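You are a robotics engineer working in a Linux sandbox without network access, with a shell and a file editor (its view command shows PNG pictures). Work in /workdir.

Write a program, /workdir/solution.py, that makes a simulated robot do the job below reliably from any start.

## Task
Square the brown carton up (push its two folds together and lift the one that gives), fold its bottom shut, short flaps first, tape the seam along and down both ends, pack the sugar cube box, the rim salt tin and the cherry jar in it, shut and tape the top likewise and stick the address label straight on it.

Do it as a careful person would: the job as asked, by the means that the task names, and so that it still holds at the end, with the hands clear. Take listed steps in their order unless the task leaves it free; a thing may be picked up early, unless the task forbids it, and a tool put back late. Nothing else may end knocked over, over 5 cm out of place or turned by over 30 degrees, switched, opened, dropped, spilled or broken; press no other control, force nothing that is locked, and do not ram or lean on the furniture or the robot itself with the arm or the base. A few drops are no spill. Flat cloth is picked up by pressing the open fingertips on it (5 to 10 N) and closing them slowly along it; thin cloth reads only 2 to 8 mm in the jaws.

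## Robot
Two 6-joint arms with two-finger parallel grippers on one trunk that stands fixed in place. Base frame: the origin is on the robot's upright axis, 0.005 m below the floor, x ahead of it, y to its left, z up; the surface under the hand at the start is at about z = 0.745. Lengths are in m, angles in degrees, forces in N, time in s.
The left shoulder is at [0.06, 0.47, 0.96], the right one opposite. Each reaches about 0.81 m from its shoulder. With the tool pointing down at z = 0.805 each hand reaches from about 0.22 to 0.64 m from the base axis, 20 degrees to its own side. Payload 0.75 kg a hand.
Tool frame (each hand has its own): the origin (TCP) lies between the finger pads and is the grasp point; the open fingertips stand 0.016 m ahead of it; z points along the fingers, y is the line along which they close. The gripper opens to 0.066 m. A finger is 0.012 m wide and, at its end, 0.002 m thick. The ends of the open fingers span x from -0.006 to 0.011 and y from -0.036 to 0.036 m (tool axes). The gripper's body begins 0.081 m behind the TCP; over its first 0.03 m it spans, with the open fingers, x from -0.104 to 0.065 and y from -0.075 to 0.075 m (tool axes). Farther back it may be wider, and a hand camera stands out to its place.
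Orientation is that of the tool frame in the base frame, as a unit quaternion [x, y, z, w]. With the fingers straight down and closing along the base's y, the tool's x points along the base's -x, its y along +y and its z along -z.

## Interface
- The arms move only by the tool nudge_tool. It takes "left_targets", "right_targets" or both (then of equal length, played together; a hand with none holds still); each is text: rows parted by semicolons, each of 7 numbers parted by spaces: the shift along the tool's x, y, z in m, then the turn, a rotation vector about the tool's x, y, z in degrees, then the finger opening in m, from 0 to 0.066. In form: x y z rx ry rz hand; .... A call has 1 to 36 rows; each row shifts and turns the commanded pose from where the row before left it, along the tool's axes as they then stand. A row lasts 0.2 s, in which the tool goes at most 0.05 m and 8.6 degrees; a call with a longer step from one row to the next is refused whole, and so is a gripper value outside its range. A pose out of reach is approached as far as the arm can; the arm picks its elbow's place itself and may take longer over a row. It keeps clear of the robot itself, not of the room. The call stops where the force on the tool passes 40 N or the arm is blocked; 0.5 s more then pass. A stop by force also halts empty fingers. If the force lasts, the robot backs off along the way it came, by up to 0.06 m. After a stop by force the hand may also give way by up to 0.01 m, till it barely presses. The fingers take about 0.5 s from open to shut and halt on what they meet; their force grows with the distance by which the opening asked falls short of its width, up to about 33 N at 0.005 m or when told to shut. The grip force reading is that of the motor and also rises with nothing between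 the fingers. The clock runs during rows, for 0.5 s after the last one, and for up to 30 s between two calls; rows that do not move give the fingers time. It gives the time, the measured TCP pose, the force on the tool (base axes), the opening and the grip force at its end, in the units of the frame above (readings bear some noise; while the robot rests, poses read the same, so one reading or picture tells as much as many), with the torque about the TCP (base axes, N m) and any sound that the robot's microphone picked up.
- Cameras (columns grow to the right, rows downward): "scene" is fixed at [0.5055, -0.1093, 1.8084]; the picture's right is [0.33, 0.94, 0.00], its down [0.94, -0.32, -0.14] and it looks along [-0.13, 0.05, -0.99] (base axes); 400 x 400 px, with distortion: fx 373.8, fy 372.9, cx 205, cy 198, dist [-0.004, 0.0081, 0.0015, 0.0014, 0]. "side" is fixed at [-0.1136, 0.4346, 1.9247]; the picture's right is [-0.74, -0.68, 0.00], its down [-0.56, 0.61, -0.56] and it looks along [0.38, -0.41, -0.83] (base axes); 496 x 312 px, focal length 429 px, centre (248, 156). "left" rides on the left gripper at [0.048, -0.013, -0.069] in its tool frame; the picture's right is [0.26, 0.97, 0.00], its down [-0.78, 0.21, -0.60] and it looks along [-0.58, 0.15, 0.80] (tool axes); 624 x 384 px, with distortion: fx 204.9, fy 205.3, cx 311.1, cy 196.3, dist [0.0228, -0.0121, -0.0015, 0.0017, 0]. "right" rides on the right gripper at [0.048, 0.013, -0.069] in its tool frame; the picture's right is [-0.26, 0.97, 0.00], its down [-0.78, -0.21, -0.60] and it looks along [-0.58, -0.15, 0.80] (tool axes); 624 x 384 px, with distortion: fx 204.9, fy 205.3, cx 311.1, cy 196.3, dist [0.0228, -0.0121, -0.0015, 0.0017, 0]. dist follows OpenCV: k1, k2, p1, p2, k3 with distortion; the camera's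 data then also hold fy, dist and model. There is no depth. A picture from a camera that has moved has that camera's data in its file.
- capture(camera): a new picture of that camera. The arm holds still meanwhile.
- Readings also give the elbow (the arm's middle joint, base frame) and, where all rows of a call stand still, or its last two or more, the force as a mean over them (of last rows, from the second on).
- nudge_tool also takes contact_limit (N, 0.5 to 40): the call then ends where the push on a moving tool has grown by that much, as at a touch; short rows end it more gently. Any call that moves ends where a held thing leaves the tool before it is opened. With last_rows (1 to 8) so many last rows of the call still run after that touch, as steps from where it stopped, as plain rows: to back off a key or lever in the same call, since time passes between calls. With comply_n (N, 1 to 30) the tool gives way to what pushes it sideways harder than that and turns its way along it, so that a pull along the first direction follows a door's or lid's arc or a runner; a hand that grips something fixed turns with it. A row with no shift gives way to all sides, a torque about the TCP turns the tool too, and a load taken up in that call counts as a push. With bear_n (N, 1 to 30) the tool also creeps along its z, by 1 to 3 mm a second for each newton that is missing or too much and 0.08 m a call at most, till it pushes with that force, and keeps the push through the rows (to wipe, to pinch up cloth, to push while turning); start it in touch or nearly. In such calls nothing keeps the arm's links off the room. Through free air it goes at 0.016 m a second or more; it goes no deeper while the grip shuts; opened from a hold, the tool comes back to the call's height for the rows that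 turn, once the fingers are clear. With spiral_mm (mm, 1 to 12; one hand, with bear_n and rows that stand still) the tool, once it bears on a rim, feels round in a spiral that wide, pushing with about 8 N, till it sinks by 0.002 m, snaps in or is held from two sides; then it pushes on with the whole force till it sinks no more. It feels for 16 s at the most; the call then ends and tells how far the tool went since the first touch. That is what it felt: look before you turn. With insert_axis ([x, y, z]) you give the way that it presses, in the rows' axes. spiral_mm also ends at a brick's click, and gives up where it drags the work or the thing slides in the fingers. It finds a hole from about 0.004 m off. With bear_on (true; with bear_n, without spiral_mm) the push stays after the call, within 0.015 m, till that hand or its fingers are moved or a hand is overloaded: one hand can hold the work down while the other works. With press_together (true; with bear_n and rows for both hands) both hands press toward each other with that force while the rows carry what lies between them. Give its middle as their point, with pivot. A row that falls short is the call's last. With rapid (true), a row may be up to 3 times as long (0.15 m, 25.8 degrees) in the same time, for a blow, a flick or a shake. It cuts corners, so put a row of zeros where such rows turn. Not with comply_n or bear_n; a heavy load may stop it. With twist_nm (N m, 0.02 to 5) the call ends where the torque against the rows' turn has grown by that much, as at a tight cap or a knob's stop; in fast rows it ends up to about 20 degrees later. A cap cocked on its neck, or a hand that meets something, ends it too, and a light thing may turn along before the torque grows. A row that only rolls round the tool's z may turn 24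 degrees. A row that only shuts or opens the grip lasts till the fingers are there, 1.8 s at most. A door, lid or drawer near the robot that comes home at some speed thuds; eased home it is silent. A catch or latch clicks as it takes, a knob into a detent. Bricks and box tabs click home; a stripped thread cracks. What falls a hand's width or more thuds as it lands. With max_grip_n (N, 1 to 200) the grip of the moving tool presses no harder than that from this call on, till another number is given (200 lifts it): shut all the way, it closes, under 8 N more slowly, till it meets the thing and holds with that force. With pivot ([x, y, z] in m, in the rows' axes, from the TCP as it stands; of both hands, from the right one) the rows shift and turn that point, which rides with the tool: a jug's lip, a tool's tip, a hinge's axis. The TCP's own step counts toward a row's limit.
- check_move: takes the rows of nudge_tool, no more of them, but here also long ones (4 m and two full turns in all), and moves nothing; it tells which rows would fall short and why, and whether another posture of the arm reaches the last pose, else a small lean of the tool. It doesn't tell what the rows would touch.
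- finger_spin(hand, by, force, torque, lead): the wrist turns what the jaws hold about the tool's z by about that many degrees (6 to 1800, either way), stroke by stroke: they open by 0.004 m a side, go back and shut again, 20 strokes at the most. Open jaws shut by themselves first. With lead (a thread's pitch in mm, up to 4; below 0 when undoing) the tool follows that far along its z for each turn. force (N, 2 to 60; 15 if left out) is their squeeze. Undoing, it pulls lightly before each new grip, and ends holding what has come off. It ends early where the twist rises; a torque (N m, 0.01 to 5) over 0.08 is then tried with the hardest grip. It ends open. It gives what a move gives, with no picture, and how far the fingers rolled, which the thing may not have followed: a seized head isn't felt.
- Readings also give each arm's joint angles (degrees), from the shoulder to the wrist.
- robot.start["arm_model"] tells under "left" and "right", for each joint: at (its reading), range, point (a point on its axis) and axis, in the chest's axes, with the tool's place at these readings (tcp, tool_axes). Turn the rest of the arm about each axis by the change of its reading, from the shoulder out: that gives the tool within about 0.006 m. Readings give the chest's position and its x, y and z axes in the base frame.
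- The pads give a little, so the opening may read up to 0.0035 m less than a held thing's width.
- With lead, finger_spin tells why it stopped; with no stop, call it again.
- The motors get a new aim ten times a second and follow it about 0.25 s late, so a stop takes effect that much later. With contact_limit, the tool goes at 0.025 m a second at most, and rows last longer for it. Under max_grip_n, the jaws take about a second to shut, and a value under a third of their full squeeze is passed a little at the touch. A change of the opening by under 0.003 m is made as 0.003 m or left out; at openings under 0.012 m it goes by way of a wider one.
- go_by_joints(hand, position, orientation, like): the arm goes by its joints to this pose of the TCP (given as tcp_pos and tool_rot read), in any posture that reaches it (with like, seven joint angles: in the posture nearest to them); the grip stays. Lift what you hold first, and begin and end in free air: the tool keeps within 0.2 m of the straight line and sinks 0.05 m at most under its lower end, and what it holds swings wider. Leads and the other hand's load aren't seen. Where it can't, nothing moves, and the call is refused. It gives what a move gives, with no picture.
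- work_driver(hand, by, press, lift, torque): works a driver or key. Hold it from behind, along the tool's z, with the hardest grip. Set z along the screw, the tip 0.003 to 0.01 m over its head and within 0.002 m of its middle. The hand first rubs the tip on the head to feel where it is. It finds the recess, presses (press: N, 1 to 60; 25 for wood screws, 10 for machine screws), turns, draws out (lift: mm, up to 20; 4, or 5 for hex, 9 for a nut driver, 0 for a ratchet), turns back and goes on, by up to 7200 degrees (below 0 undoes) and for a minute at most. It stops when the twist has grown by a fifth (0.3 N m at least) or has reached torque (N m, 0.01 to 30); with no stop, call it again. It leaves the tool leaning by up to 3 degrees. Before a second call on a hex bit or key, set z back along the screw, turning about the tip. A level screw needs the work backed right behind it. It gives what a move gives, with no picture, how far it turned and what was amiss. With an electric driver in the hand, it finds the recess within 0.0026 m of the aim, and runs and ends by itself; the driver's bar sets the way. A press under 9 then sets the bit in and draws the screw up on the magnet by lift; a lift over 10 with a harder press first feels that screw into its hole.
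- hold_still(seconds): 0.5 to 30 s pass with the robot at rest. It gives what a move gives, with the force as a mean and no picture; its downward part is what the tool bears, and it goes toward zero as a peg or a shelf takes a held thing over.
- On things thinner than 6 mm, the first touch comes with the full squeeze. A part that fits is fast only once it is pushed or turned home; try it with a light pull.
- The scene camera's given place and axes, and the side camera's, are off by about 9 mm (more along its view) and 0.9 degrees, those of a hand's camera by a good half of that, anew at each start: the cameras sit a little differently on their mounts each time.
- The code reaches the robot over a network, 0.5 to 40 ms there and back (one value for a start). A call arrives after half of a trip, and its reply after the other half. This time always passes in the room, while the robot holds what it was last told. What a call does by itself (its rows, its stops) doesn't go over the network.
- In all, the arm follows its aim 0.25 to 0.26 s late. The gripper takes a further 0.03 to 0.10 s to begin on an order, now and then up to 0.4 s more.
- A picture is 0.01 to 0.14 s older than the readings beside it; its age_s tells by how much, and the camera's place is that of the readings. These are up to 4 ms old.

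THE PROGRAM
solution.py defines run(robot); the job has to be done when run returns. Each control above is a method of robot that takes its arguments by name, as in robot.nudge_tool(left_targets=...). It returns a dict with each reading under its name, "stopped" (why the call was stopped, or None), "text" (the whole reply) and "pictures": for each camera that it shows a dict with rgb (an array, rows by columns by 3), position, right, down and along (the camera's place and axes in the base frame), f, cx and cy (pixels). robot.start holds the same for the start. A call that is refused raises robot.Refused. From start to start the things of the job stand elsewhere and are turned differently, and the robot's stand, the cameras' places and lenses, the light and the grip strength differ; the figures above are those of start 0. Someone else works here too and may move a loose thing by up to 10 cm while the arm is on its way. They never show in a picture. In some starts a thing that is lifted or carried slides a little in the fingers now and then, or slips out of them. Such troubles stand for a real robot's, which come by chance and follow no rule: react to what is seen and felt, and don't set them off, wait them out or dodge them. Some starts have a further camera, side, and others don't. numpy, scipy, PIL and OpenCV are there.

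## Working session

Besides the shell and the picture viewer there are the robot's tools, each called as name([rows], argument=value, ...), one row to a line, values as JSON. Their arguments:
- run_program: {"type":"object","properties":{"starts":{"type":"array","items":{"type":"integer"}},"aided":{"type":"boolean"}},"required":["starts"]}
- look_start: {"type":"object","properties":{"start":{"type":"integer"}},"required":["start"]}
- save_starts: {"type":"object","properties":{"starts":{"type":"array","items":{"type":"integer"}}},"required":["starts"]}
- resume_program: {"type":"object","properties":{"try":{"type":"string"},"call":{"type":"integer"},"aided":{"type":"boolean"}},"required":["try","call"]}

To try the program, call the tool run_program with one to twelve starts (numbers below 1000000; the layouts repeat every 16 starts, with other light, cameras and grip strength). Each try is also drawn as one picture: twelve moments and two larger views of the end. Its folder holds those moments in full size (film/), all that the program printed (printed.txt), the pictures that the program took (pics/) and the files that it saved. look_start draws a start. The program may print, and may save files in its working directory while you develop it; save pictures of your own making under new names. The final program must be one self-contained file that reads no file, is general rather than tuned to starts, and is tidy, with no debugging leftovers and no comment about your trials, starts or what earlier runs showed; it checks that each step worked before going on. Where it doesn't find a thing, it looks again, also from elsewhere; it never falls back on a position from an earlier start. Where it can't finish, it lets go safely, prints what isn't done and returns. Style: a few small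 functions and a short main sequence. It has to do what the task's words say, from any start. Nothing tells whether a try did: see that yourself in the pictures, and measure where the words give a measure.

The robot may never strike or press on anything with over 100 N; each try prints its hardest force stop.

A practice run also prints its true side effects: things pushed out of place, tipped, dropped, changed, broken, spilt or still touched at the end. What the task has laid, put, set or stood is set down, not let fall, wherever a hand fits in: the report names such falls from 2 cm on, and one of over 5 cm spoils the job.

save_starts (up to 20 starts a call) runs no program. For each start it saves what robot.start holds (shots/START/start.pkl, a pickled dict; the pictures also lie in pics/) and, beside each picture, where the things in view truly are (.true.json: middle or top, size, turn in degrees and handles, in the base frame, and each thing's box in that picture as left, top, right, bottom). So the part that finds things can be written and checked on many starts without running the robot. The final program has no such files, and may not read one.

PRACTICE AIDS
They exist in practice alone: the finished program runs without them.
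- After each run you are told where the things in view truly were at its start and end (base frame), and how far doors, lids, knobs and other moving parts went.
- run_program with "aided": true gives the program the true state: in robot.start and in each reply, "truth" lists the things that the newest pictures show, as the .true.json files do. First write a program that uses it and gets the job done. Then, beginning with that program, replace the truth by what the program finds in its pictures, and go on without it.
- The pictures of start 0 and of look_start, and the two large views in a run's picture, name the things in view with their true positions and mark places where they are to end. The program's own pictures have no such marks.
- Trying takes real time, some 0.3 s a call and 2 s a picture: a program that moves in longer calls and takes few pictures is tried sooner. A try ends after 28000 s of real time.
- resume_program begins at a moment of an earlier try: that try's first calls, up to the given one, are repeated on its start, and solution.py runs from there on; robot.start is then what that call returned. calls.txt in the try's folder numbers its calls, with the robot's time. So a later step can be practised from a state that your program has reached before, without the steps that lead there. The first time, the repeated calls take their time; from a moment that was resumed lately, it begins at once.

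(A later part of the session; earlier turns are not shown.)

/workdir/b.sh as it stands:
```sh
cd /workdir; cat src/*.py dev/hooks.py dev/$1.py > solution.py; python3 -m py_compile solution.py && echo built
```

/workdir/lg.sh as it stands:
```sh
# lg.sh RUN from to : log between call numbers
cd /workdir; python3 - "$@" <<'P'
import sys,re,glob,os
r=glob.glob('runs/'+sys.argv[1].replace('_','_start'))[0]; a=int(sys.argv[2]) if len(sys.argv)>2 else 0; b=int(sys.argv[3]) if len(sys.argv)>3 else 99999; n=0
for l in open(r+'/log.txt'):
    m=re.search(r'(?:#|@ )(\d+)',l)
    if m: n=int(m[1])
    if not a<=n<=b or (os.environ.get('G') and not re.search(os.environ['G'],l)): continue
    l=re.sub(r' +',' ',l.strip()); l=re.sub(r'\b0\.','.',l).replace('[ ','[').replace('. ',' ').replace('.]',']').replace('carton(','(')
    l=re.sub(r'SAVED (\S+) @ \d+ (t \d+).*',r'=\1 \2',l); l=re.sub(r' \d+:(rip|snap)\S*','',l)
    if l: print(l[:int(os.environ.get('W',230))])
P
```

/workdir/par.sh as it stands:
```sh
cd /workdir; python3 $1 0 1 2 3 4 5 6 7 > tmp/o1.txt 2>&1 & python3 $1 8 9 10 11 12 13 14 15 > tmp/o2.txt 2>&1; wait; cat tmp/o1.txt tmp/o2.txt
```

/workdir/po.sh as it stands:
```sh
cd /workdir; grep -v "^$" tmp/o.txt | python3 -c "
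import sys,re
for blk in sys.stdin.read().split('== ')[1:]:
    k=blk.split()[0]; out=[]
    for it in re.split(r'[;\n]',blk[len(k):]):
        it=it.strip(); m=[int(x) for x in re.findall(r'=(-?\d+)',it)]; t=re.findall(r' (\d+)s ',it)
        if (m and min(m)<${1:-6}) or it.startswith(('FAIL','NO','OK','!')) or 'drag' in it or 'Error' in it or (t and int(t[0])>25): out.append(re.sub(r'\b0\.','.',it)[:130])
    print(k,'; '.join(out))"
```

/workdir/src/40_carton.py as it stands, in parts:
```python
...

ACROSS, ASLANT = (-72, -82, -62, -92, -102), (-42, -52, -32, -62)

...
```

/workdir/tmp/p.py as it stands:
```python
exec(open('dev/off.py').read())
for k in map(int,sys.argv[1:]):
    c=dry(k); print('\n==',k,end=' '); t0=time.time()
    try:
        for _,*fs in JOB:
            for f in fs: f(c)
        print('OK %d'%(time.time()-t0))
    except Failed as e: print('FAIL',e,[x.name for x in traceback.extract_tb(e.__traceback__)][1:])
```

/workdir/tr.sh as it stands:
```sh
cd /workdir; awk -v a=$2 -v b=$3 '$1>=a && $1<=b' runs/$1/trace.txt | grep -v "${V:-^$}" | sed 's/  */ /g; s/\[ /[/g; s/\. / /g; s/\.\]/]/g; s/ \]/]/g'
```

```bash
cd /workdir && sed -i 's/(-42, -52, -32, -62)/(-48, -56, -40, -64)/' src/40_carton.py && time sh par.sh tmp/p.py > tmp/o.txt; sh po.sh 2 | sed 's/NO move_it_away[^;]*; //g; s/?[^;]*; //g'; sh b.sh rr
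```

```text
0 OK 74
1 remove 0s [drag_good 0 box(.223 .058 -87) 270 75 (.300 .090 -90)]; work_on_the_carton 4s [(.380 -.180 -48)] stick_label=0; work_on_the_carton 3s [(.380 -.180 -48)] stick_label=0; stick_label 0s [feeder(.431 .098 3) (.380 -.180 -48) 90] base/r35=0; OK 56
2 OK 18
3 OK 58
4 OK 30
5 OK 15
6 work_on_the_carton 6s [(.380 -.230 -56)] slide=-1 leaflet/box=0 base/r15=5 leaflet/r31=7; slide 0s [(.340 -.180 -82) (.380 -.230 -56) 35 45] base/r15=-1 leaflet/box=0 joint=0; OK 74
7 OK 17
8 remove 0s [drag_good 0 box(.275 .048 111) 90 90 (.270 .120 90)] jar/box=6; OK 54
9 OK 19
10 remove 0s [drag_good 0 box(.253 .182 -98) 90 90 (.300 .060 -90)] base/r15=9; work_on_the_carton 6s [(.380 -.180 -48)] stick_label=0; work_on_the_carton 7s [(.380 -.180 -48)] stick_label=0; stick_label 0s [feeder(.433 .078 5) (.380 -.180 -48) 90] base/r35=0; OK 72
11 OK 25
12 OK 24
13 OK 30
14 remove 0s [drag_good 0 box(.240 .155 -91) 90 90 (.300 .090 -90)] base/r15=9; OK 72
15 OK 72
built
real	6m12.243s
user	11m32.752s
sys	0m0.324s
```

run_program(starts=[0,1,3,6,10,14], aided=true)

```text
start 0: the program ran to its end; ended at 1284 s after 700 calls; force stops 0; side effects: none; picture: runs/100_start0/film.png
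truly, at the start (base frame, m): brown carton middle [0.407, -0.194, 0.746], turned -92.0 degrees; sugar cube box middle [0.505, -0.037, 0.762], turned -11.0 degrees; brown carton inside top [0.357, -0.192, 0.833], turned -92.0 degrees; rim salt tin middle [0.382, 0.242, 0.762], turned -99.0 degrees; cherry jar middle [0.388, -0.016, 0.775], turned -57.0 degrees; address label middle [0.491, 0.12, 0.82], turned -92.0 degrees; label feeder middle [0.517, 0.12, 0.782], turned -92.0 degrees; brown carton left bottom flap middle [0.314, -0.155, 0.753], turned to 0.0 degrees (shut 90.0, open 0.0); brown carton left wall middle [0.408, -0.159, 0.753], turned to 2.0 degrees (shut 90.0, open 0.0); brown carton front bottom flap middle [0.308, -0.19, 0.746], turned to 0.0 degrees (shut 90.0, open 0.0); brown carton back bottom flap middle [0.301, -0.36, 0.756], turned to 0.0 degrees (shut 90.0, open 0.0); brown carton back wall middle [0.4, -0.364, 0.756], turned to 178.0 degrees (shut 90.0, open 0.0); brown carton left top flap middle [0.503, -0.163, 0.753], turned to 0.0 degrees (shut 90.0, open 0.0); brown carton front top flap middle [0.506, -0.199, 0.746], turned to 0.0 degrees (shut 90.0, open 0.0); brown carton back top flap middle [0.498, -0.368, 0.756], turned to 0.0 degrees (shut 90.0, open 0.0)
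truly, at the end (base frame, m): brown carton middle [0.467, -0.235, 0.802], turned -72.0 degrees; sugar cube box middle [0.511, 0.031, 0.762], turned 0.0 degrees; brown carton inside top [0.384, -0.261, 0.752], turned -72.0 degrees; rim salt tin middle [0.361, -0.18, 0.769], turned 50.0 degrees; cherry jar middle [0.408, -0.342, 0.782], turned 171.0 degrees; address label middle [0.491, 0.12, 0.82], turned -92.0 degrees; brown carton right top flap middle [0.42, -0.374, 0.897], turned to 0.3 degrees (shut 90.0, open 0.0); brown carton back top flap middle [0.3, -0.281, 0.901], turned to 0.7 degrees (shut 90.0, open 0.0); brown carton front top flap middle [0.467, -0.235, 0.901], turned to -0.0 degrees (shut 90.0, open 0.0); brown carton right wall middle [0.42, -0.375, 0.802], turned to 92.1 degrees (shut 90.0, open 0.0); brown carton back wall middle [0.299, -0.281, 0.802], turned to 87.9 degrees (shut 90.0, open 0.0); brown carton left top flap middle [0.346, -0.142, 0.897], turned to 0.0 degrees (shut 90.0, open 0.0)
truly, parts that move: brown carton left bottom flap turns from 90 (shut) to 0 (open) degrees: 0 at the start, 0 to 109.1 on the way, 89.8 at the end; brown carton left wall turns from 90 (shut) to 0 (open) degrees: 2 at the start, 2 to 135 on the way, 92.1 at the end; brown carton front bottom flap turns from 90 (shut) to 0 (open) degrees: 0 at the start, 0 to 90.3 on the way, 90.1 at the end; brown carton back bottom flap turns from 90 (shut) to 0 (open) degrees: 0 at the start, -0.3 to 90.3 on the way, 90.1 at the end; brown carton back wall turns from 90 (shut) to 0 (open) degrees: 178 at the start, 45 to 178 on the way, 87.9 at the end; brown carton left top flap turns from 90 (shut) to 0 (open) degrees: 0 at the start, -0.1 to 0 on the way, 0 at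 the end; brown carton front top flap turns from 90 (shut) to 0 (open) degrees: 0 at the start, 0 to 2.2 on the way, -0 at the end; brown carton back top flap turns from 90 (shut) to 0 (open) degrees: 0 at the start, 0 to 1.2 on the way, 0.7 at the end

start 1: the program ran to its end; ended at 1552 s after 818 calls; force stops 0; side effects: none; picture: runs/100_start1/film.png
truly, at the start (base frame, m): brown carton middle [0.339, -0.181, 0.737], turned -87.0 degrees; sugar cube box middle [0.223, 0.058, 0.752], turned -87.0 degrees; brown carton inside top [0.29, -0.184, 0.824], turned -87.0 degrees; rim salt tin middle [0.376, 0.214, 0.752], turned -84.0 degrees; cherry jar middle [0.233, 0.195, 0.765], turned 18.0 degrees; address label middle [0.431, 0.098, 0.811], turned -87.0 degrees; label feeder middle [0.457, 0.1, 0.773], turned -87.0 degrees; brown carton left wall middle [0.338, -0.146, 0.744], turned to 2.0 degrees (shut 90.0, open 0.0); brown carton left bottom flap middle [0.243, -0.151, 0.744], turned to 0.0 degrees (shut 90.0, open 0.0); brown carton front bottom flap middle [0.24, -0.186, 0.737], turned to 0.0 degrees (shut 90.0, open 0.0); brown carton left top flap middle [0.432, -0.142, 0.744], turned to 0.0 degrees (shut 90.0, open 0.0); brown carton front top flap middle [0.438, -0.177, 0.737], turned to 0.0 degrees (shut 90.0, open 0.0); brown carton back wall middle [0.347, -0.351, 0.747], turned to 178.0 degrees (shut 90.0, open 0.0); brown carton back bottom flap middle [0.249, -0.356, 0.747], turned to 0.0 degrees (shut 90.0, open 0.0); brown carton back top flap middle [0.446, -0.346, 0.747], turned to 0.0 degrees (shut 90.0, open 0.0)
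truly, at the end (base frame, m): brown carton middle [0.444, -0.124, 0.793], turned -47.0 degrees; address label middle [0.403, -0.143, 0.85], turned -137.0 degrees; brown carton right top flap middle [0.433, -0.237, 0.845], turned to 89.9 degrees (shut 90.0, open 0.0); brown carton back top flap middle [0.345, -0.208, 0.848], turned to 90.1 degrees (shut 90.0, open 0.0); red tape gun middle [0.375, -0.616, 0.764], turned 10.0 degrees; brown carton right wall middle [0.461, -0.27, 0.793], turned to 91.8 degrees (shut 90.0, open 0.0); brown carton back wall middle [0.313, -0.237, 0.793], turned to 88.2 degrees (shut 90.0, open 0.0); brown carton front top flap middle [0.413, -0.153, 0.848], turned to 90.1 degrees (shut 90.0, open 0.0)
truly, parts that move: brown carton left wall turns from 90 (shut) to 0 (open) degrees: 2 at the start, 2 to 135 on the way, 91.8 at the end; brown carton left bottom flap turns from 90 (shut) to 0 (open) degrees: 0 at the start, 0 to 106.1 on the way, 89.7 at the end; brown carton front bottom flap turns from 90 (shut) to 0 (open) degrees: 0 at the start, -0.3 to 90.3 on the way, 90 at the end; brown carton left top flap turns from 90 (shut) to 0 (open) degrees: 0 at the start, 0 to 109.2 on the way, 89.9 at the end; brown carton front top flap turns from 90 (shut) to 0 (open) degrees: 0 at the start, -1 to 90.3 on the way, 90.1 at the end; brown carton back wall turns from 90 (shut) to 0 (open) degrees: 178 at the start, 45 to 178 on the way, 88.2 at the end; brown carton back bottom flap turns from 90 (shut) to 0 (open) degrees: 0 at the start, -0.6 to 90.3 on the way, 90 at the end; brown carton back top flap turns from 90 (shut) to 0 (open) degrees: 0 at the start, -0.1 to 90.3 on the way, 90.1 at the end

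start 3: the program ran to its end; ended at 1865 s after 1060 calls; force stops 0; side effects: none; picture: runs/100_start3/film.png
truly, at the start (base frame, m): brown carton middle [0.374, -0.162, 0.748], turned -68.0 degrees; sugar cube box middle [0.329, 0.062, 0.763], turned 62.0 degrees; brown carton inside top [0.328, -0.18, 0.835], turned -68.0 degrees; rim salt tin middle [0.456, 0.11, 0.763], turned 39.0 degrees; cherry jar middle [0.566, 0.241, 0.776], turned 96.0 degrees; address label middle [0.573, 0.068, 0.821], turned -73.0 degrees; brown carton left bottom flap middle [0.273, -0.165, 0.755], turned to 0.0 degrees (shut 90.0, open 0.0); brown carton left wall middle [0.361, -0.129, 0.755], turned to 2.0 degrees (shut 90.0, open 0.0); brown carton front bottom flap middle [0.282, -0.199, 0.748], turned to 0.0 degrees (shut 90.0, open 0.0); brown carton left top flap middle [0.449, -0.094, 0.755], turned to 0.0 degrees (shut 90.0, open 0.0); brown carton front top flap middle [0.466, -0.125, 0.748], turned to 0.0 degrees (shut 90.0, open 0.0); label feeder middle [0.597, 0.076, 0.784], turned -73.0 degrees; brown carton back bottom flap middle [0.345, -0.356, 0.758], turned to 0.0 degrees (shut 90.0, open 0.0); brown carton back wall middle [0.437, -0.32, 0.758], turned to 178.0 degrees (shut 90.0, open 0.0); brown carton back top flap middle [0.529, -0.283, 0.758], turned to 0.0 degrees (shut 90.0, open 0.0)
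truly, at the end (base frame, m): brown carton middle [0.522, -0.117, 0.804], turned -53.0 degrees; address label middle [0.573, 0.068, 0.821], turned -73.0 degrees; brown carton back top flap middle [0.414, -0.19, 0.859], turned to 89.9 degrees (shut 90.0, open 0.0); brown carton right top flap middle [0.499, -0.229, 0.855], turned to 89.9 degrees (shut 90.0, open 0.0); red tape gun middle [0.452, -0.591, 0.775], turned -13.0 degrees; brown carton back wall middle [0.379, -0.216, 0.804], turned to 88.0 degrees (shut 90.0, open 0.0)
truly, parts that move: brown carton left bottom flap turns from 90 (shut) to 0 (open) degrees: 0 at the start, 0 to 106.7 on the way, 89.8 at the end; brown carton left wall turns from 90 (shut) to 0 (open) degrees: 2 at the start, 2 to 135 on the way, 92 at the end; brown carton front bottom flap turns from 90 (shut) to 0 (open) degrees: 0 at the start, -0.6 to 90.3 on the way, 90 at the end; brown carton left top flap turns from 90 (shut) to 0 (open) degrees: 0 at the start, 0 to 107.6 on the way, 89.9 at the end; brown carton front top flap turns from 90 (shut) to 0 (open) degrees: 0 at the start, -0.4 to 90.3 on the way, 90.1 at the end; brown carton back bottom flap turns from 90 (shut) to 0 (open) degrees: 0 at the start, -1.2 to 90.3 on the way, 90 at the end; brown carton back wall turns from 90 (shut) to 0 (open) degrees: 178 at the start, 45 to 178 on the way, 88 at the end; brown carton back top flap turns from 90 (shut) to 0 (open) degrees: 0 at the start, -0.2 to 90.3 on the way, 89.9 at the end

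start 6: the program ran to its end; ended at 1159 s after 615 calls; force stops 9, the hardest at 60 N; side effects: none; picture: runs/100_start6/film.png
truly, at the start (base frame, m): brown carton middle [0.332, -0.089, 0.746], turned -99.0 degrees; sugar cube box middle [0.272, 0.153, 0.761], turned -134.0 degrees; brown carton inside top [0.283, -0.082, 0.833], turned -99.0 degrees; rim salt tin middle [0.368, 0.335, 0.761], turned 2.0 degrees; cherry jar middle [0.362, 0.087, 0.774], turned 25.0 degrees; address label middle [0.496, 0.126, 0.82], turned -114.0 degrees; brown carton left wall middle [0.338, -0.055, 0.753], turned to 2.0 degrees (shut 90.0, open 0.0); brown carton left top flap middle [0.431, -0.069, 0.753], turned to 0.0 degrees (shut 90.0, open 0.0); brown carton front top flap middle [0.43, -0.105, 0.746], turned to 0.0 degrees (shut 90.0, open 0.0); brown carton left bottom flap middle [0.244, -0.04, 0.753], turned to 0.0 degrees (shut 90.0, open 0.0); brown carton front bottom flap middle [0.235, -0.074, 0.746], turned to 0.0 degrees (shut 90.0, open 0.0); label feeder middle [0.519, 0.116, 0.782], turned -114.0 degrees; brown carton back wall middle [0.306, -0.257, 0.756], turned to 178.0 degrees (shut 90.0, open 0.0); brown carton back top flap middle [0.404, -0.272, 0.756], turned to 0.0 degrees (shut 90.0, open 0.0); brown carton back bottom flap middle [0.208, -0.242, 0.756], turned to 0.0 degrees (shut 90.0, open 0.0); leaflet middle [0.622, -0.214, 0.877], turned -96.0 degrees
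truly, at the end (base frame, m): brown carton middle [0.446, -0.167, 0.802], turned -83.0 degrees; sugar cube box middle [0.364, -0.174, 0.768], turned 97.0 degrees; brown carton inside top [0.36, -0.178, 0.752], turned -83.0 degrees; cherry jar middle [0.372, -0.266, 0.782], turned -87.0 degrees; address label middle [0.496, 0.126, 0.82], turned -114.0 degrees; brown carton right top flap middle [0.372, -0.26, 0.878], turned to 56.3 degrees (shut 90.0, open 0.0); brown carton back top flap middle [0.273, -0.182, 0.901], turned to 0.1 degrees (shut 90.0, open 0.0); brown carton front top flap middle [0.447, -0.167, 0.901], turned to -0.5 degrees (shut 90.0, open 0.0)
truly, parts that move: brown carton left wall turns from 90 (shut) to 0 (open) degrees: 2 at the start, 2 to 135 on the way, 92 at the end; brown carton left top flap turns from 90 (shut) to 0 (open) degrees: 0 at the start, 0 to 109.2 on the way, 56.4 at the end; brown carton front top flap turns from 90 (shut) to 0 (open) degrees: 0 at the start, -0.5 to 2.1 on the way, -0.5 at the end; brown carton left bottom flap turns from 90 (shut) to 0 (open) degrees: 0 at the start, 0 to 108.2 on the way, 89.7 at the end; brown carton front bottom flap turns from 90 (shut) to 0 (open) degrees: 0 at the start, -0.2 to 90.3 on the way, 90 at the end; brown carton back wall turns from 90 (shut) to 0 (open) degrees: 178 at the start, 45 to 178 on the way, 88 at the end; brown carton back top flap turns from 90 (shut) to 0 (open) degrees: 0 at the start, -0.3 to 1.4 on the way, 0.1 at the end; brown carton back bottom flap turns from 90 (shut) to 0 (open) degrees: 0 at the start, -0.3 to 90.3 on the way, 90 at the end

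start 10: the program ran to its end; ended at 1457 s after 784 calls; force stops 0; side effects: none; picture: runs/100_start10/film.png
truly, at the start (base frame, m): brown carton middle [0.295, -0.142, 0.735], turned -73.0 degrees; sugar cube box middle [0.253, 0.182, 0.75], turned -98.0 degrees; brown carton inside top [0.248, -0.157, 0.822], turned -73.0 degrees; rim salt tin middle [0.28, 0.069, 0.75], turned -123.0 degrees; cherry jar middle [0.341, 0.259, 0.763], turned -133.0 degrees; address label middle [0.433, 0.078, 0.808], turned -85.0 degrees; label feeder middle [0.459, 0.081, 0.771], turned -85.0 degrees; brown carton left wall middle [0.285, -0.108, 0.742], turned to 2.0 degrees (shut 90.0, open 0.0); brown carton left bottom flap middle [0.194, -0.137, 0.742], turned to 0.0 degrees (shut 90.0, open 0.0); brown carton front bottom flap middle [0.201, -0.171, 0.735], turned to 0.0 degrees (shut 90.0, open 0.0); brown carton left top flap middle [0.375, -0.08, 0.742], turned to 0.0 degrees (shut 90.0, open 0.0); brown carton front top flap middle [0.389, -0.112, 0.735], turned to 0.0 degrees (shut 90.0, open 0.0); brown carton back wall middle [0.346, -0.304, 0.745], turned to 178.0 degrees (shut 90.0, open 0.0); brown carton back bottom flap middle [0.251, -0.333, 0.745], turned to 0.0 degrees (shut 90.0, open 0.0); brown carton back top flap middle [0.44, -0.274, 0.745], turned to 0.0 degrees (shut 90.0, open 0.0); brown carton right wall middle [0.356, -0.338, 0.738], turned to 2.0 degrees (shut 90.0, open 0.0)
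truly, at the end (base frame, m): brown carton middle [0.453, -0.124, 0.791], turned -47.0 degrees; address label middle [0.411, -0.147, 0.848], turned -140.0 degrees; brown carton right top flap middle [0.442, -0.238, 0.842], turned to 90.0 degrees (shut 90.0, open 0.0); brown carton back top flap middle [0.353, -0.208, 0.846], turned to 90.1 degrees (shut 90.0, open 0.0); red tape gun middle [0.443, -0.583, 0.762], turned -3.0 degrees; brown carton right wall middle [0.47, -0.27, 0.791], turned to 92.0 degrees (shut 90.0, open 0.0); brown carton back wall middle [0.322, -0.237, 0.791], turned to 88.0 degrees (shut 90.0, open 0.0); brown carton front top flap middle [0.422, -0.153, 0.846], turned to 90.2 degrees (shut 90.0, open 0.0)
truly, parts that move: brown carton left wall turns from 90 (shut) to 0 (open) degrees: 2 at the start, 2 to 135 on the way, 92 at the end; brown carton left bottom flap turns from 90 (shut) to 0 (open) degrees: 0 at the start, 0 to 107.2 on the way, 89.8 at the end; brown carton front bottom flap turns from 90 (shut) to 0 (open) degrees: 0 at the start, -0.5 to 90.3 on the way, 90 at the end; brown carton left top flap turns from 90 (shut) to 0 (open) degrees: 0 at the start, 0 to 107.2 on the way, 90 at the end; brown carton front top flap turns from 90 (shut) to 0 (open) degrees: 0 at the start, -0.3 to 90.3 on the way, 90.2 at the end; brown carton back wall turns from 90 (shut) to 0 (open) degrees: 178 at the start, 45 to 178 on the way, 88 at the end; brown carton back bottom flap turns from 90 (shut) to 0 (open) degrees: 0 at the start, -1 to 90.3 on the way, 90 at the end; brown carton back top flap turns from 90 (shut) to 0 (open) degrees: 0 at the start, -0.1 to 90.3 on the way, 90.1 at the end

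start 14: the program ran to its end; ended at 577 s after 327 calls; force stops 0; side effects: none; picture: runs/100_start14/film.png
truly, at the start (base frame, m): brown carton middle [0.339, -0.093, 0.738], turned -91.0 degrees; sugar cube box middle [0.24, 0.155, 0.753], turned -91.0 degrees; brown carton inside top [0.289, -0.092, 0.824], turned -91.0 degrees; rim salt tin middle [0.388, 0.073, 0.753], turned -108.0 degrees; cherry jar middle [0.471, 0.057, 0.766], turned 162.0 degrees; address label middle [0.451, 0.179, 0.811], turned -91.0 degrees; label feeder middle [0.477, 0.179, 0.773], turned -91.0 degrees; brown carton left wall middle [0.34, -0.058, 0.744], turned to 2.0 degrees (shut 90.0, open 0.0); brown carton left bottom flap middle [0.245, -0.055, 0.744], turned to 0.0 degrees (shut 90.0, open 0.0); brown carton front bottom flap middle [0.24, -0.09, 0.738], turned to 0.0 degrees (shut 90.0, open 0.0); brown carton left top flap middle [0.435, -0.06, 0.744], turned to 0.0 degrees (shut 90.0, open 0.0); brown carton back bottom flap middle [0.236, -0.26, 0.747], turned to 0.0 degrees (shut 90.0, open 0.0); brown carton front top flap middle [0.438, -0.095, 0.738], turned to 0.0 degrees (shut 90.0, open 0.0); brown carton back wall middle [0.334, -0.263, 0.747], turned to 178.0 degrees (shut 90.0, open 0.0); brown carton right bottom flap middle [0.239, -0.295, 0.741], turned to -0.0 degrees (shut 90.0, open 0.0); brown carton right wall middle [0.334, -0.298, 0.741], turned to 2.0 degrees (shut 90.0, open 0.0)
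truly, at the end (base frame, m): brown carton middle [0.359, -0.206, 0.877], turned -9.0 degrees; sugar cube box middle [0.24, 0.155, 0.753], turned -91.0 degrees; brown carton inside top [0.373, -0.12, 0.927], turned -9.0 degrees; rim salt tin middle [0.388, 0.073, 0.753], turned -108.0 degrees; cherry jar middle [0.467, 0.073, 0.766], turned 155.0 degrees; address label middle [0.451, 0.179, 0.811], turned -91.0 degrees; brown carton front bottom flap middle [0.359, -0.207, 0.976], turned to -1.4 degrees (shut 90.0, open 0.0); brown carton left bottom flap middle [0.289, -0.115, 0.972], turned to 1.4 degrees (shut 90.0, open 0.0); red tape gun middle [0.378, -0.589, 0.765], turned 9.0 degrees; brown carton right bottom flap middle [0.523, -0.151, 0.972], turned to 8.6 degrees (shut 90.0, open 0.0)
truly, parts that move: brown carton left wall turns from 90 (shut) to 0 (open) degrees: 2 at the start, 2 to 135 on the way, 64.1 at the end; brown carton left bottom flap turns from 90 (shut) to 0 (open) degrees: 0 at the start, 0 to 13.5 on the way, 1.4 at the end; brown carton front bottom flap turns from 90 (shut) to 0 (open) degrees: 0 at the start, -2.5 to 0 on the way, -1.4 at the end; brown carton left top flap turns from 90 (shut) to 0 (open) degrees: 0 at the start, 0 to 0.8 on the way, 0.8 at the end; brown carton back bottom flap turns from 90 (shut) to 0 (open) degrees: 0 at the start, -6.3 to 0 on the way, -1.7 at the end; brown carton front top flap turns from 90 (shut) to 0 (open) degrees: 0 at the start, 0 to 1.6 on the way, 0.9 at the end; brown carton back wall turns from 90 (shut) to 0 (open) degrees: 178 at the start, 45 to 178 on the way, 115.9 at the end; brown carton right bottom flap turns from 90 (shut) to 0 (open) degrees: -0 at the start, -0 to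 23.3 on the way, 8.6 at the end
```

```bash
cd /workdir; cat > fl.sh <<'E'
# fl.sh RUN : failures per start
cd /workdir; for D in runs/$1_start*; do echo -n "${D##*start}: "; grep -o "FAILED.*\|SAVED [a-z_]*[0-9]*\|Stopped because[^.]*\|#[0-9]* nudge_tool.\{20\}\|#[0-9]* go_by.\{30\}" $D/log.txt | sed "s/SAVED //; s/nudge_tool //; s/'//g; s/perform, //; s/choose, //g; s/place_for_taping/pl/; s/stand_on_end/st/; s/turn_upright/up/; s/square_up/sq/; s/survey37//; s/crease/cr/; s/pack_all/pk/" | tr '\n' ' ' | cut -c1-${W:-700}; echo; done
E
sh fl.sh 100
```

```text
0:  FAILED the fold did not give [sq, open_flat, lift_fold] fail130 FAILED the fold did not give [sq, open_flat, lift_fold] fail217 sq286 st314 cr348 pl376 shut416 tape483 up539 FAILED the sugar cube box has been moved [pk, pack, move_away, remove, move_good, reach_good, confirm] fail652 FAILED there is no room to take a good [pk, require] fail670 FAILED there is no room to take a good [pk, require] fail688 Stopped because there is no room to take a good 

1:  sq88 st127 cr161 pl188 shut228 tape295 up348 FAILED the sugar cube box has been moved [pk, pack, move_good, reach_good, confirm] fail378 FAILED the sugar cube box has been moved [pk, pack, move_away, remove, drag_good, reach_good, confirm] fail410 pk555 cr572 pl600 shut640 tape697 label793 return_gun805 

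10:  sq133 st163 cr225 pl253 shut293 tape351 up409 pk520 cr538 pl566 shut606 tape663 label760 return_gun772 

14:  FAILED the fold did not give [sq, open_flat, lift_fold] fail104 sq172 st213 FAILED the fingers met nothing [cr, bring_carton, slide, carry, feel] fail256 FAILED the fingers met nothing [cr, bring_carton, slide, carry, feel] fail299 FAILED there is no room to work on the carton [cr, bring_carton, make_room, rehearse] fail317 Stopped because there is no room to work on the carton 

3:  FAILED the fold did not give [sq, open_flat, lift_fold] fail69 FAILED the fold did not give [sq, open_flat, lift_fold] fail120 sq226 st254 cr289 pl315 shut355 tape422 up476 FAILED the hand does not hold the rim salt tin [pk, pack, move_away, remove, move_good, holds, require] fail530 FAILED the rim salt tin has been moved [pk, pack, move_away, remove, move_good, reach_good, confirm] fail562 pk665 cr682 pl710 shut750 tape806 FAILED the label is not in its place [label, require] fail875 FAILED the label is not in its place [label, require] fail961 FAILED the label is not in its place [label, require] fail1047 Stopped because the label is not in its place 

6:  sq126 st171 cr205 pl231 shut271 tape338 up397 pk510 cr527 #530 None right hand out #534 stopped in row 13 ( #537 stopped in row 3 (r #540 stopped in row 3 (r FAILED a move was cut short [pl, bring_carton, slide, carry, enter, play, play] fail543 #563 stopped in row 13 ( #566 stopped in row 3 (r #569 stopped in row 3 (r FAILED a move was cut short [pl, bring_carton, slide, carry, enter, play, play] fail572 #592 stopped in row 13 ( #595 stopped in row 4 (r #598 stopped in row 4 (r FAILED a move was cut short [pl, bring_carton, slide, carry, enter, play, play] fail601 Stopped because a move was cut short 
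```

View /workdir/runs/100_start1/film.png

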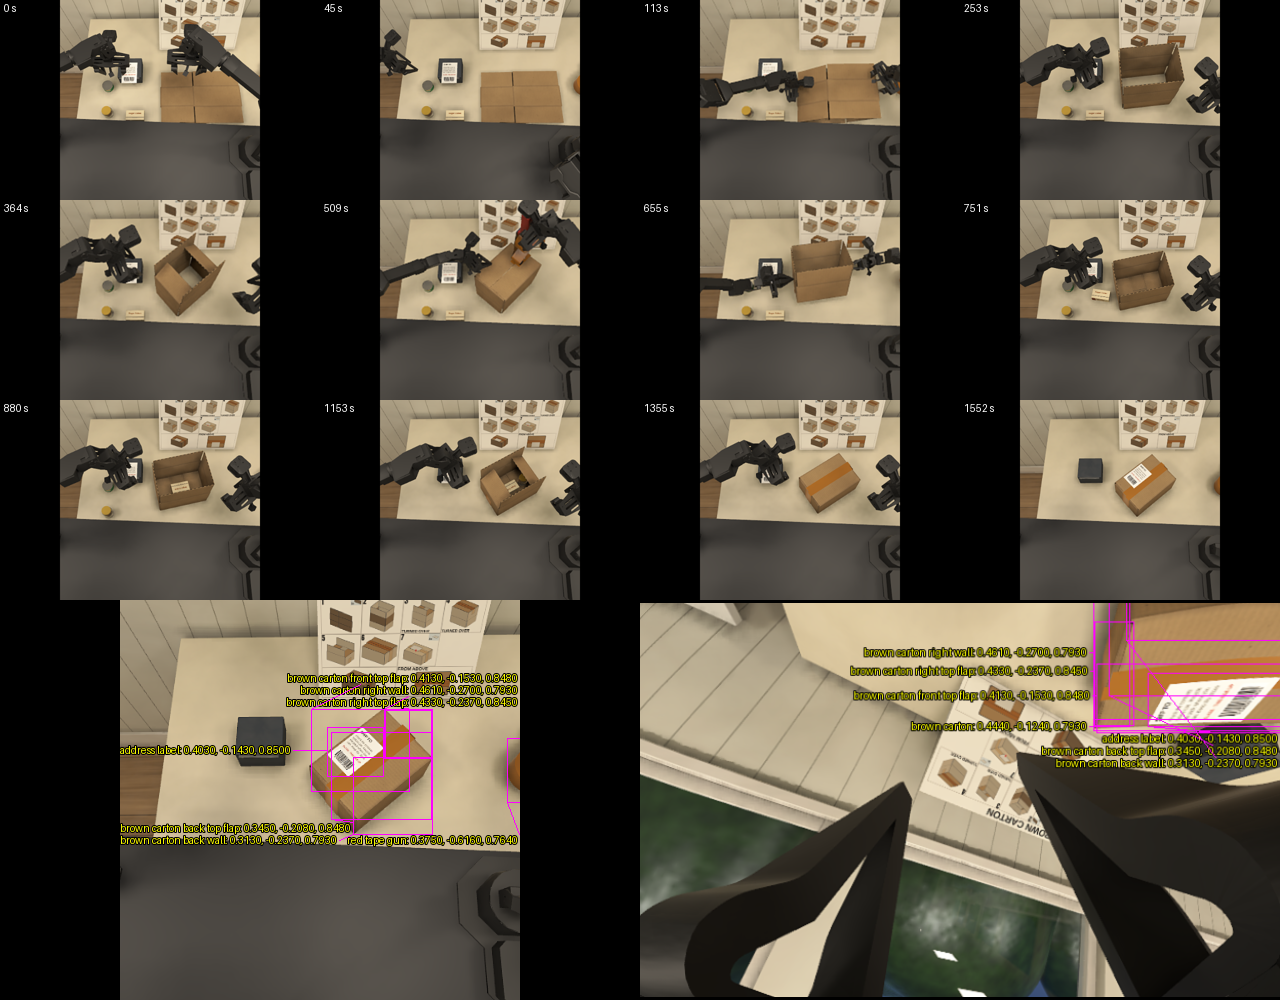

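```bash
cd /workdir && for k in 0 3 14 6 10 1; do echo "== $k"; G='gave|LOC.*th 2 |slide_flat' W=150 sh lg.sh 100_$k 0 290 | sed 's/ fl .*//; s/skew 0 //; s/?open_flat 0s //'; done
```

```text
== 0
#46 LOC (.405 -.191 -2) moved (-.000 -.000 0) hits [277] err [2 -3 2] yaw -.1 th 2
plan slide_flat 0s room 15 [(.405 -.191 -2) (.380 -.180 5) .009 0 77 -.035]
touch l 3.3 touch r .6#107 LOC (.392 -.177 3) moved (.012 .002 -2) hits [268] err [2 -4 2] yaw -.7 th 2
[(.392 -.177 3) 0 .09] room 15; touch l -.2 touch r -.3#128 gave .0006 l[13 8 ] r[3 -14 3] err [6 19 25] yaw -1.7 th 2
#147 LOC (.392 -.165 2) moved (-.000 .012 -0) hits [264] err [2 -4 2] yaw -.2 th 2
#156 LOC (.392 -.165 2) moved (.000 -.000 -0) hits [266] err [2 -4 2] yaw -.1 th 2
no; ?open_the_carton 1s [(.380 -.180 5) .09] room 8; plan slide_flat 0s room 8 [(.392 -.165 2) (.380 -.180 5) .06 0 98 0]
touch l -.3 touch r -.2#194 LOC (.390 -.175 5) moved (.011 .004 0) hits [278] err [2 -4 2] yaw -.3 th 2
[(.390 -.175 5) 0 .09] room 15; touch l 1.0 touch r .3#215 gave .0004 l[10 6 -] r[2 -15 3] err [1 18 25] yaw -.3 th 2
#234 LOC (.388 -.162 5) moved (-.002 .013 0) hits [275] err [1 -4 2] yaw -.5 th 2
#243 LOC (.387 -.162 5) moved (-.000 .000 -0) hits [273] err [1 -4 2] yaw -.5 th 2
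[(.387 -.162 5) -.025 .09] room 9; touch l -.2 touch r .2#266 gave .0110 l[10 5 -] r[2 -7 2] err [-2 13 3] yaw -1.5 th 29
== 3
#46 LOC (.378 -.160 22) moved (-.000 -.000 0) hits [238] err [-5  -3] yaw .1 th 2
?open_flat 1s [(.378 -.160 22) .025 .03] room 11; touch l -.4 touch r 2.2#67 gave .0008 l[3 1 1] r[2 -23 8] err [-5 14 21] yaw .1 th 2
#86 LOC (.374 -.152 23) moved (-.001 .010 1) hits [236] err [-5 1 -3] yaw -.6 th 2
#95 LOC (.374 -.152 23) moved (.000 .000 -0) hits [240] err [-5 1 -3] yaw -.5 th 2
[(.374 -.152 23) .025 .06] room 11; touch l .1 touch r .0#118 gave .0005 l[4 1 -] r[2 -24 7] err [-6 14 21] yaw .5 th 2
#137 LOC (.369 -.145 23) moved (-.001 .008 0) hits [236] err [-5 1 -3] yaw .0 th 2
#146 LOC (.370 -.144 23) moved (.001 .000 -0) hits [226] err [-6 1 -3] yaw .2 th 2
no; ?open_the_carton 0s [(.360 -.180 5) .06] room 14; plan slide_flat 0s room 15 [(.370 -.144 23) (.360 -.180 5) .009 0 77 -.035]
touch l .1 touch r -.7#182 LOC (.368 -.181 4) moved (.008 -.001 -1) hits [238] err [-5 -1 -3] yaw -.7 th 2
[(.368 -.181 4) 0 .03] room 14; touch l .4 touch r -.9#206 gave .0107 l[15 9 ] r[4 -8 6] err [-6 14 -3] yaw .3 th 30
== 14
#46 LOC (.340 -.093 -2) moved (-.000 -.000 0) hits [231] err [-1 - -2] yaw .9 th 2
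no; ?open_the_carton 3s [(.380 -.130 15) .06] room 4; plan slide_flat 0s room 11 [(.340 -.093 -2) (.380 -.130 15) .009 28 77 0]
touch l 1.3 touch r 1.9#81 LOC (.379 -.128 15) moved (-.000 .003 0) hits [270] err [- 1 -2] yaw -.2 th 2
[(.379 -.128 15) .025 .09] room 10; touch l -1.7 touch r 2.0#102 gave .0012 l[6 1 ] r[3 -19 4] err [3 19 21] yaw .8 th 2
#121 LOC (.377 -.116 16) moved (.001 .012 1) hits [248] err [-1 1 -2] yaw -.1 th 2
#130 LOC (.377 -.116 16) moved (-.000 .001 0) hits [255] err [-1 1 -2] yaw -.2 th 2
[(.377 -.116 16) 0 .09] room 7; touch l .1 touch r .0#152 gave .0142 l[4 1 ] r[2 -8 2] err [-3 13 -2] yaw -1.2 th 31
== 6
#46 LOC (.331 -.090 -9) moved (.000 .000 -0) hits [211] err [1 1 2] yaw -.4 th 2
no; ?open_the_carton 3s [(.360 -.155 -5) .06] room 5; plan slide_flat 1s room 5 [(.331 -.090 -9) (.360 -.155 -5) .009 0 98 0]
touch l .7 touch r 2.1#84 LOC (.357 -.154 -5) moved (-.003 .000 0) hits [243] err [2 2 2] yaw -.3 th 2
[(.357 -.154 -5) -.025 .03] room 10; touch l 1.3 touch r -.3#106 gave .0110 l[11 9 ] r[3 -2 1] err [-1 22 4] yaw -.3 th 27
== 10
#46 LOC (.290 -.141 18) moved (-.001 .000 0) hits [215] err [4 -3 -3] yaw -.8 th 2
?open_the_carton 0s [(.380 -.205 15) .06] room 13; ?open_the_carton 0s [(.380 -.205 15) .06] room 13; ?open_the_carton 0s [(.380 -.205 15) .06] room 1
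touch l -.6 touch r 2.2#91 LOC (.378 -.203 15) moved (-.001 .002 0) hits [280] err [4 -3 -3] yaw -.3 th 2
[(.378 -.203 15) 0 .09] room 15; touch l .7 touch r .8#113 gave .0118 l[6 3 -1] r[2 -13 4] err [4 7 -3] yaw -.3 th 30
== 1
#46 LOC (.344 -.181 3) moved (.001 -.000 -0) hits [241] err [-5 - -1] yaw .3 th 2
[(.344 -.181 3) 0 .12] room 11; touch l .5 touch r .4#68 gave .0107 l[12 8 -] r[4 -7 3] err [-3 15 -1] yaw .3 th 30
```

```bash
cd /workdir && W=170 sh lg.sh 100_14 153 256 | grep -v "^spot\|plan rem"; echo; W=140 G='spot|down|left|drag|FAIL' sh lg.sh 100_3 477 600 | sed 's/\[.pack_all.*//'; W=150 sh lg.sh 100_3 806 875
```

```text
#156 raised l[ 3 -5] r[1  3] err [-13 -66 -2] yaw .8 th 111 fl 0 0 ? 0 | 0 0 0 0
#160 alone r[-1 4 -] err [-15 -70 -2] yaw .8 th 114 fl ? 0 0 0 | 0 0 0 0
#162 bent r[- - 1] err [-15 -76 -2] yaw .8 th 135 fl ? 0 0 0 | 0 0 0 0
#172 LOC (.388 -.207 -76) moved (.010 -.014 -3) skew 11 hits [170, 48] err [-2 1 -4] yaw 3.5 roll 90 tilt .1 th 80 fl 0 0 0 0 | 0 0 ? 0
=square_up172 t 278
?stand_it_up 45s no; plan stand_it_up 0s room 15 [(.388 -.207 -76) (.400 -.180 -72) [.012 .03] .02]
?stand_it_up 0s no; plan move_it_away 1s room 9 [(.375 -.588 8)]
?stand_it_up 0s [(.388 -.207 -76) (.400 -.180 -72) [.012 .03] .02] room 15; ?stand_it_up 0s [(.388 -.207 -76) (.400 -.180 -72) [.012 .03] .02] room 15; ?stand_it_up 0s [(
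#203 carried roll 0 th 88 l[-120 12 24] f20 r[124 -11 35 127 55 36] f15 lag 7
#213 LOC (.395 -.185 -73) moved (.003 -.006 -1) skew 2 hits [200, 102] err [-2 2 -2] yaw 2.9 roll 0 tilt .0 th 87 fl 0 0 0 0 | 0 0 0 ?
=stand_on_end213 t 384
?room_to_crease 0s [(.395 -.185 -73)] room 15; plan crease_short_flaps 0s room 15 [(.395 -.185 -73) 30 -90]
#219 crease l[ 1 6] r[9 2 1] err [8 -23 -2] yaw 16.1 roll 0 tilt .0 th 70 fl 13 23 -2 -6 | 0 0 1 0
#230 LOC (.357 -.190 -55) moved (-.005 -.038 19) skew 15 hits [112] err [9 -1 -2] yaw 5.1 roll 0 tilt .0 th 68 fl 1 8 -1 -1 | 0 0 1 0
?work_on_the_carton 0s [(.380 -.180 -72)] room 15; plan slide 0s room 15 [(.357 -.190 -55) (.380 -.180 -72) 15 45]
FAILED the fingers met nothing ['crease', 'bring_carton', 'perform', 'slide', 'carry', 'feel']
#256 err [-1 40 -2] yaw 26.2 roll 0 tilt .0 th 64 fl 1 8 -1 -1 | 0 0 1 ?
=fail256 t 442

#490 down box [-7 6 -2] yaw 0 w 49.0 65.5
#493 left box [-8 6 -3] yaw 0 w 60.0 65.5
spot box .81 (.296 .086 60) [5 -] 0
#507 down box [-9 -6 -5] yaw -1 w 60.0 49.0
#510 left box [-9 -6 -5] yaw -1 w 60.0 60.0
spot tin .82 (.462 .112 0) [6 2]
FAILED the hand does not hold the rim salt tin 
spot tin .19 NO
spot tin .78 (.483 .173 0) [6 4]
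FAILED the rim salt tin has been moved 
spot tin .84 (.483 .172 0) [6 3]
#593 down tin [-7 3 ] yaw 39 w 52.4 66.0
#596 left tin [-7 3 -3] yaw 39 w 64.3 66.0
spot tin .85 (.360 .057 0) [7 -1]
#806 LOC (.431 -.177 -46) moved (.003 -.000 -0) skew 2 hits [207] err [-4 -4 -4] yaw .0 roll -180 tilt .0 th 92 fl ? 89 ? ? | 90 90 90 90
shows 1.00
=tape806 t 1480
shows .25
?room_to_label 0s [(.431 -.177 -46)] room 15; plan stick_label 0s room 15 [feeder(.580 .070 18) (.431 -.177 -46) 90]
spot feeder .85 (.579 .069 16) [6 1] -1
#874 LOC (.441 -.172 -49) moved (.003 .011 -3) skew 2 hits [202] err [-3 -5 -4] yaw .2 roll 180 tilt -.0 th 92 fl ? ? ? ? | 90 90 90 90
shows .25
FAILED the label is not in its place ['label', 'require']
#875 err [-3 -5 -4] yaw .2 roll 180 tilt -.0 th 92 fl ? ? ? ? | 90 90 90 90
=fail875 t 1588
```

```bash
cd /workdir && G='plan remove' sh lg.sh 100_3 510 600; sh tr.sh 100_start3 522 530; sh tr.sh 100_start3 811 820; grep -n -i "moved\|slip\|someone" runs/100_start3/*.txt | grep -v "log.txt" | head -3; sed -n 522,529p runs/100_start3/calls.txt | cut -c1-100; G='crease l|30 .?90' sh lg.sh 100_10 163 225 | cut -c1-150; for k in 0 1 3 6; do G='crease l| 30 .?90' sh lg.sh 100_$k 100 350 | head -2 | sed 's/.*plan crease_short_flaps//' | tr '\n' ' '| cut -c1-150; echo; done
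```

```text
plan remove 0s room 12 [move_good 0 tin(.461 .112 0) 0 90 (.360 .060 40) .085]
plan remove 0s room 12 [move_good 0 tin(.462 .112 0) 0 90 (.360 .060 40) .085]
plan remove 0s room 11 [move_good 0 tin(.483 .173 0) 0 90 (.360 .060 40) .085]
522 swing r[275 -470 1166] e[-0.4 0.1 6.4] f[3 2 -4] w66.0
523 rise l[263 35 1159] e[-3 -0.7 -1.2] f[1 -1 -8] w66.0 r[275 -470 1166] e[-0.4 -0.3 6.4] f[3 2 -4] w66.0
524 swing l[413 117 1159] e[-1.6 -1.8 -1.3] f[-13 10 -12] w66.0 r[275 -470 1166] e[-0.4 -0.3 6.4] f[4 2 -4] w66.0
525 enter l[421 111 887] e[-0 -1.3 2.4] f[-14 13 -2] w66.0 r[275 -470 1166] e[-0.4 -0.3 6.4] f[4 2 -4] w66.0
528 reach_good l[460 109 782] e[-0.7 -2.8 7.4] f[4 -6 13] w65.8 r[275 -470 1167] e[-0.8 -0.3 6.7] f[4 2 -3] w66.0
529 jaws l[459 113 774] e[-2.1 0.5 -1] f[-2 1 5] w38.9 r[275 -470 1167] e[-0.8 -0.3 6.7] f[3 2 -4] w66.0
812 rise l[515 55 981] e[1.2 4.8 -5.4] f[9 -10 -3] w24.1 r[263 -308 1108] e[0.4 -0.1 -6.4] f[-1 0 6] w65.7
813 swing l[480 42 987] e[-0.4 0.2 -1.6] f[10 -20 -3] w24.1 r[263 -308 1108] e[0.4 -0.1 -6.4] f[-1 2 6] w65.7
814 enter l[481 39 880] e[-0.6 -1 5.6] f[-10 17 5] w24.1 r[263 -308 1108] e[0.4 -0.1 -6.4] f[-2 1 5] w65.7
815 stick_label l[525 44 846] e[-1.7 -9.6 18.8] f[-11 9 11] w24.1 r[263 -307 1108] e[0.2 0.2 -6.4] f[-1 1 5] w65.7
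816 jaws l[525 43 847] e[-1.2 -10.2 19.4] f[-6 2 10] w0.0 r[263 -307 1108] e[0.2 0.2 -6.4] f[-1 1 5] w65.7
817 stick_label l[497 45 966] e[-0.5 -0.2 -1.3] f[1 -1 -8] w0.0 r[263 -307 1108] e[0.2 0.2 -6.4] f[-1 1 4] w65.7
818 rise r[259 -310 1161] e[-2.2 -1.5 0.7] f[2 0 -6] w39.8
819 swing r[511 -212 1161] e[0.4 -0.7 0.6] f[-18 -8 -14] w39.8
820 enter r[519 -210 943] e[1.2 -1.3 1.8] f[-13 -7 -1] w39.8
522 925.3 s nudge_tool
523 926.6 s nudge_tool
524 929.1 s nudge_tool
525 931.4 s nudge_tool
526 932.4 s hold_still
527 932.4 s capture
528 935.8 s nudge_tool
529 938.4 s nudge_tool
?room_to_crease 0s [(.398 -.179 -73)] room 14; plan crease_short_flaps 0s room 15 [(.398 -.179 -73) 30 -90]
#197 crease l[1 2 3] r[9 3 2] err [6 4 -3] yaw 1.7 roll -0 tilt .0 th 88 fl 25 23 0 0 | 0 0 ? 0
#214 crease l[1 - 9] r[5 1 2] err [4 -1 -3] yaw 1.2 roll -0 tilt -.0 th 88 fl 107 107 0 -1 | 0 0 ? 0
 0s room 15 [(.372 -.210 -82) 30 90] #320 crease l[-1 4 1] r[4  1] err [4 2 2] yaw .6 roll -0 tilt -.0 th 89 fl 26 24 0 0 | 0 0 0 ? 

 0s room 15 [(.379 -.185 -81) 30 90] #133 crease l[-1 4 3] r[6 2 2] err [3 -7 -1] yaw 1.2 roll -0 tilt -.0 th 89 fl 25 24 0 0 | 0 0 ? 0 

 0s room 15 [(.396 -.187 -71) 30 -90] #260 crease l[-2  5] r[7 1 2] err [2 -6 -3] yaw 2.6 roll -0 tilt -.0 th 88 fl 25 24 0 0 | 0 0 ? 0 

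 0s room 15 [(.380 -.181 -90) 30 90] #177 crease l[-2 4 3] r[2 4 1] err [1 -2 2] yaw 1.6 roll -0 tilt -.0 th 88 fl 24 27 0 0 | 0 0 ? 0 
```

```bash
cd /workdir && cat dev/vw.py | head -20; COLS=3 python3 dev/vw.py 100_start14 loc213 205 231 0.62
```

```text
# usage: vw.py run pkl n0 n1 [scale]: views with card map and believed carton
exec(open('dev/off.py').read())
run,pk,n0,n1=sys.argv[1:5]; c=load(run+'/'+pk); ims=[]
for v in views_of(run,c,range(int(n0),int(n1)+1)):
    im=v.rgb[...,::-1].copy(); cv2.putText(im,str(v.n),(5,25),0,.9,(0,0,255),2); ims.append(im)
    if os.environ.get('C'): k=v.figure; m=np.repeat((np.nan_to_num(k).clip(0,1)*255).astype(np.uint8)[...,None],3,2); m[np.isnan(k)]=(200,0,0); ims.append(m)
montage(ims,'tmp/v.png',int(os.environ.get('COLS',6 if os.environ.get('C') else 3)),float(sys.argv[5]) if len(sys.argv)>5 else .35)
```

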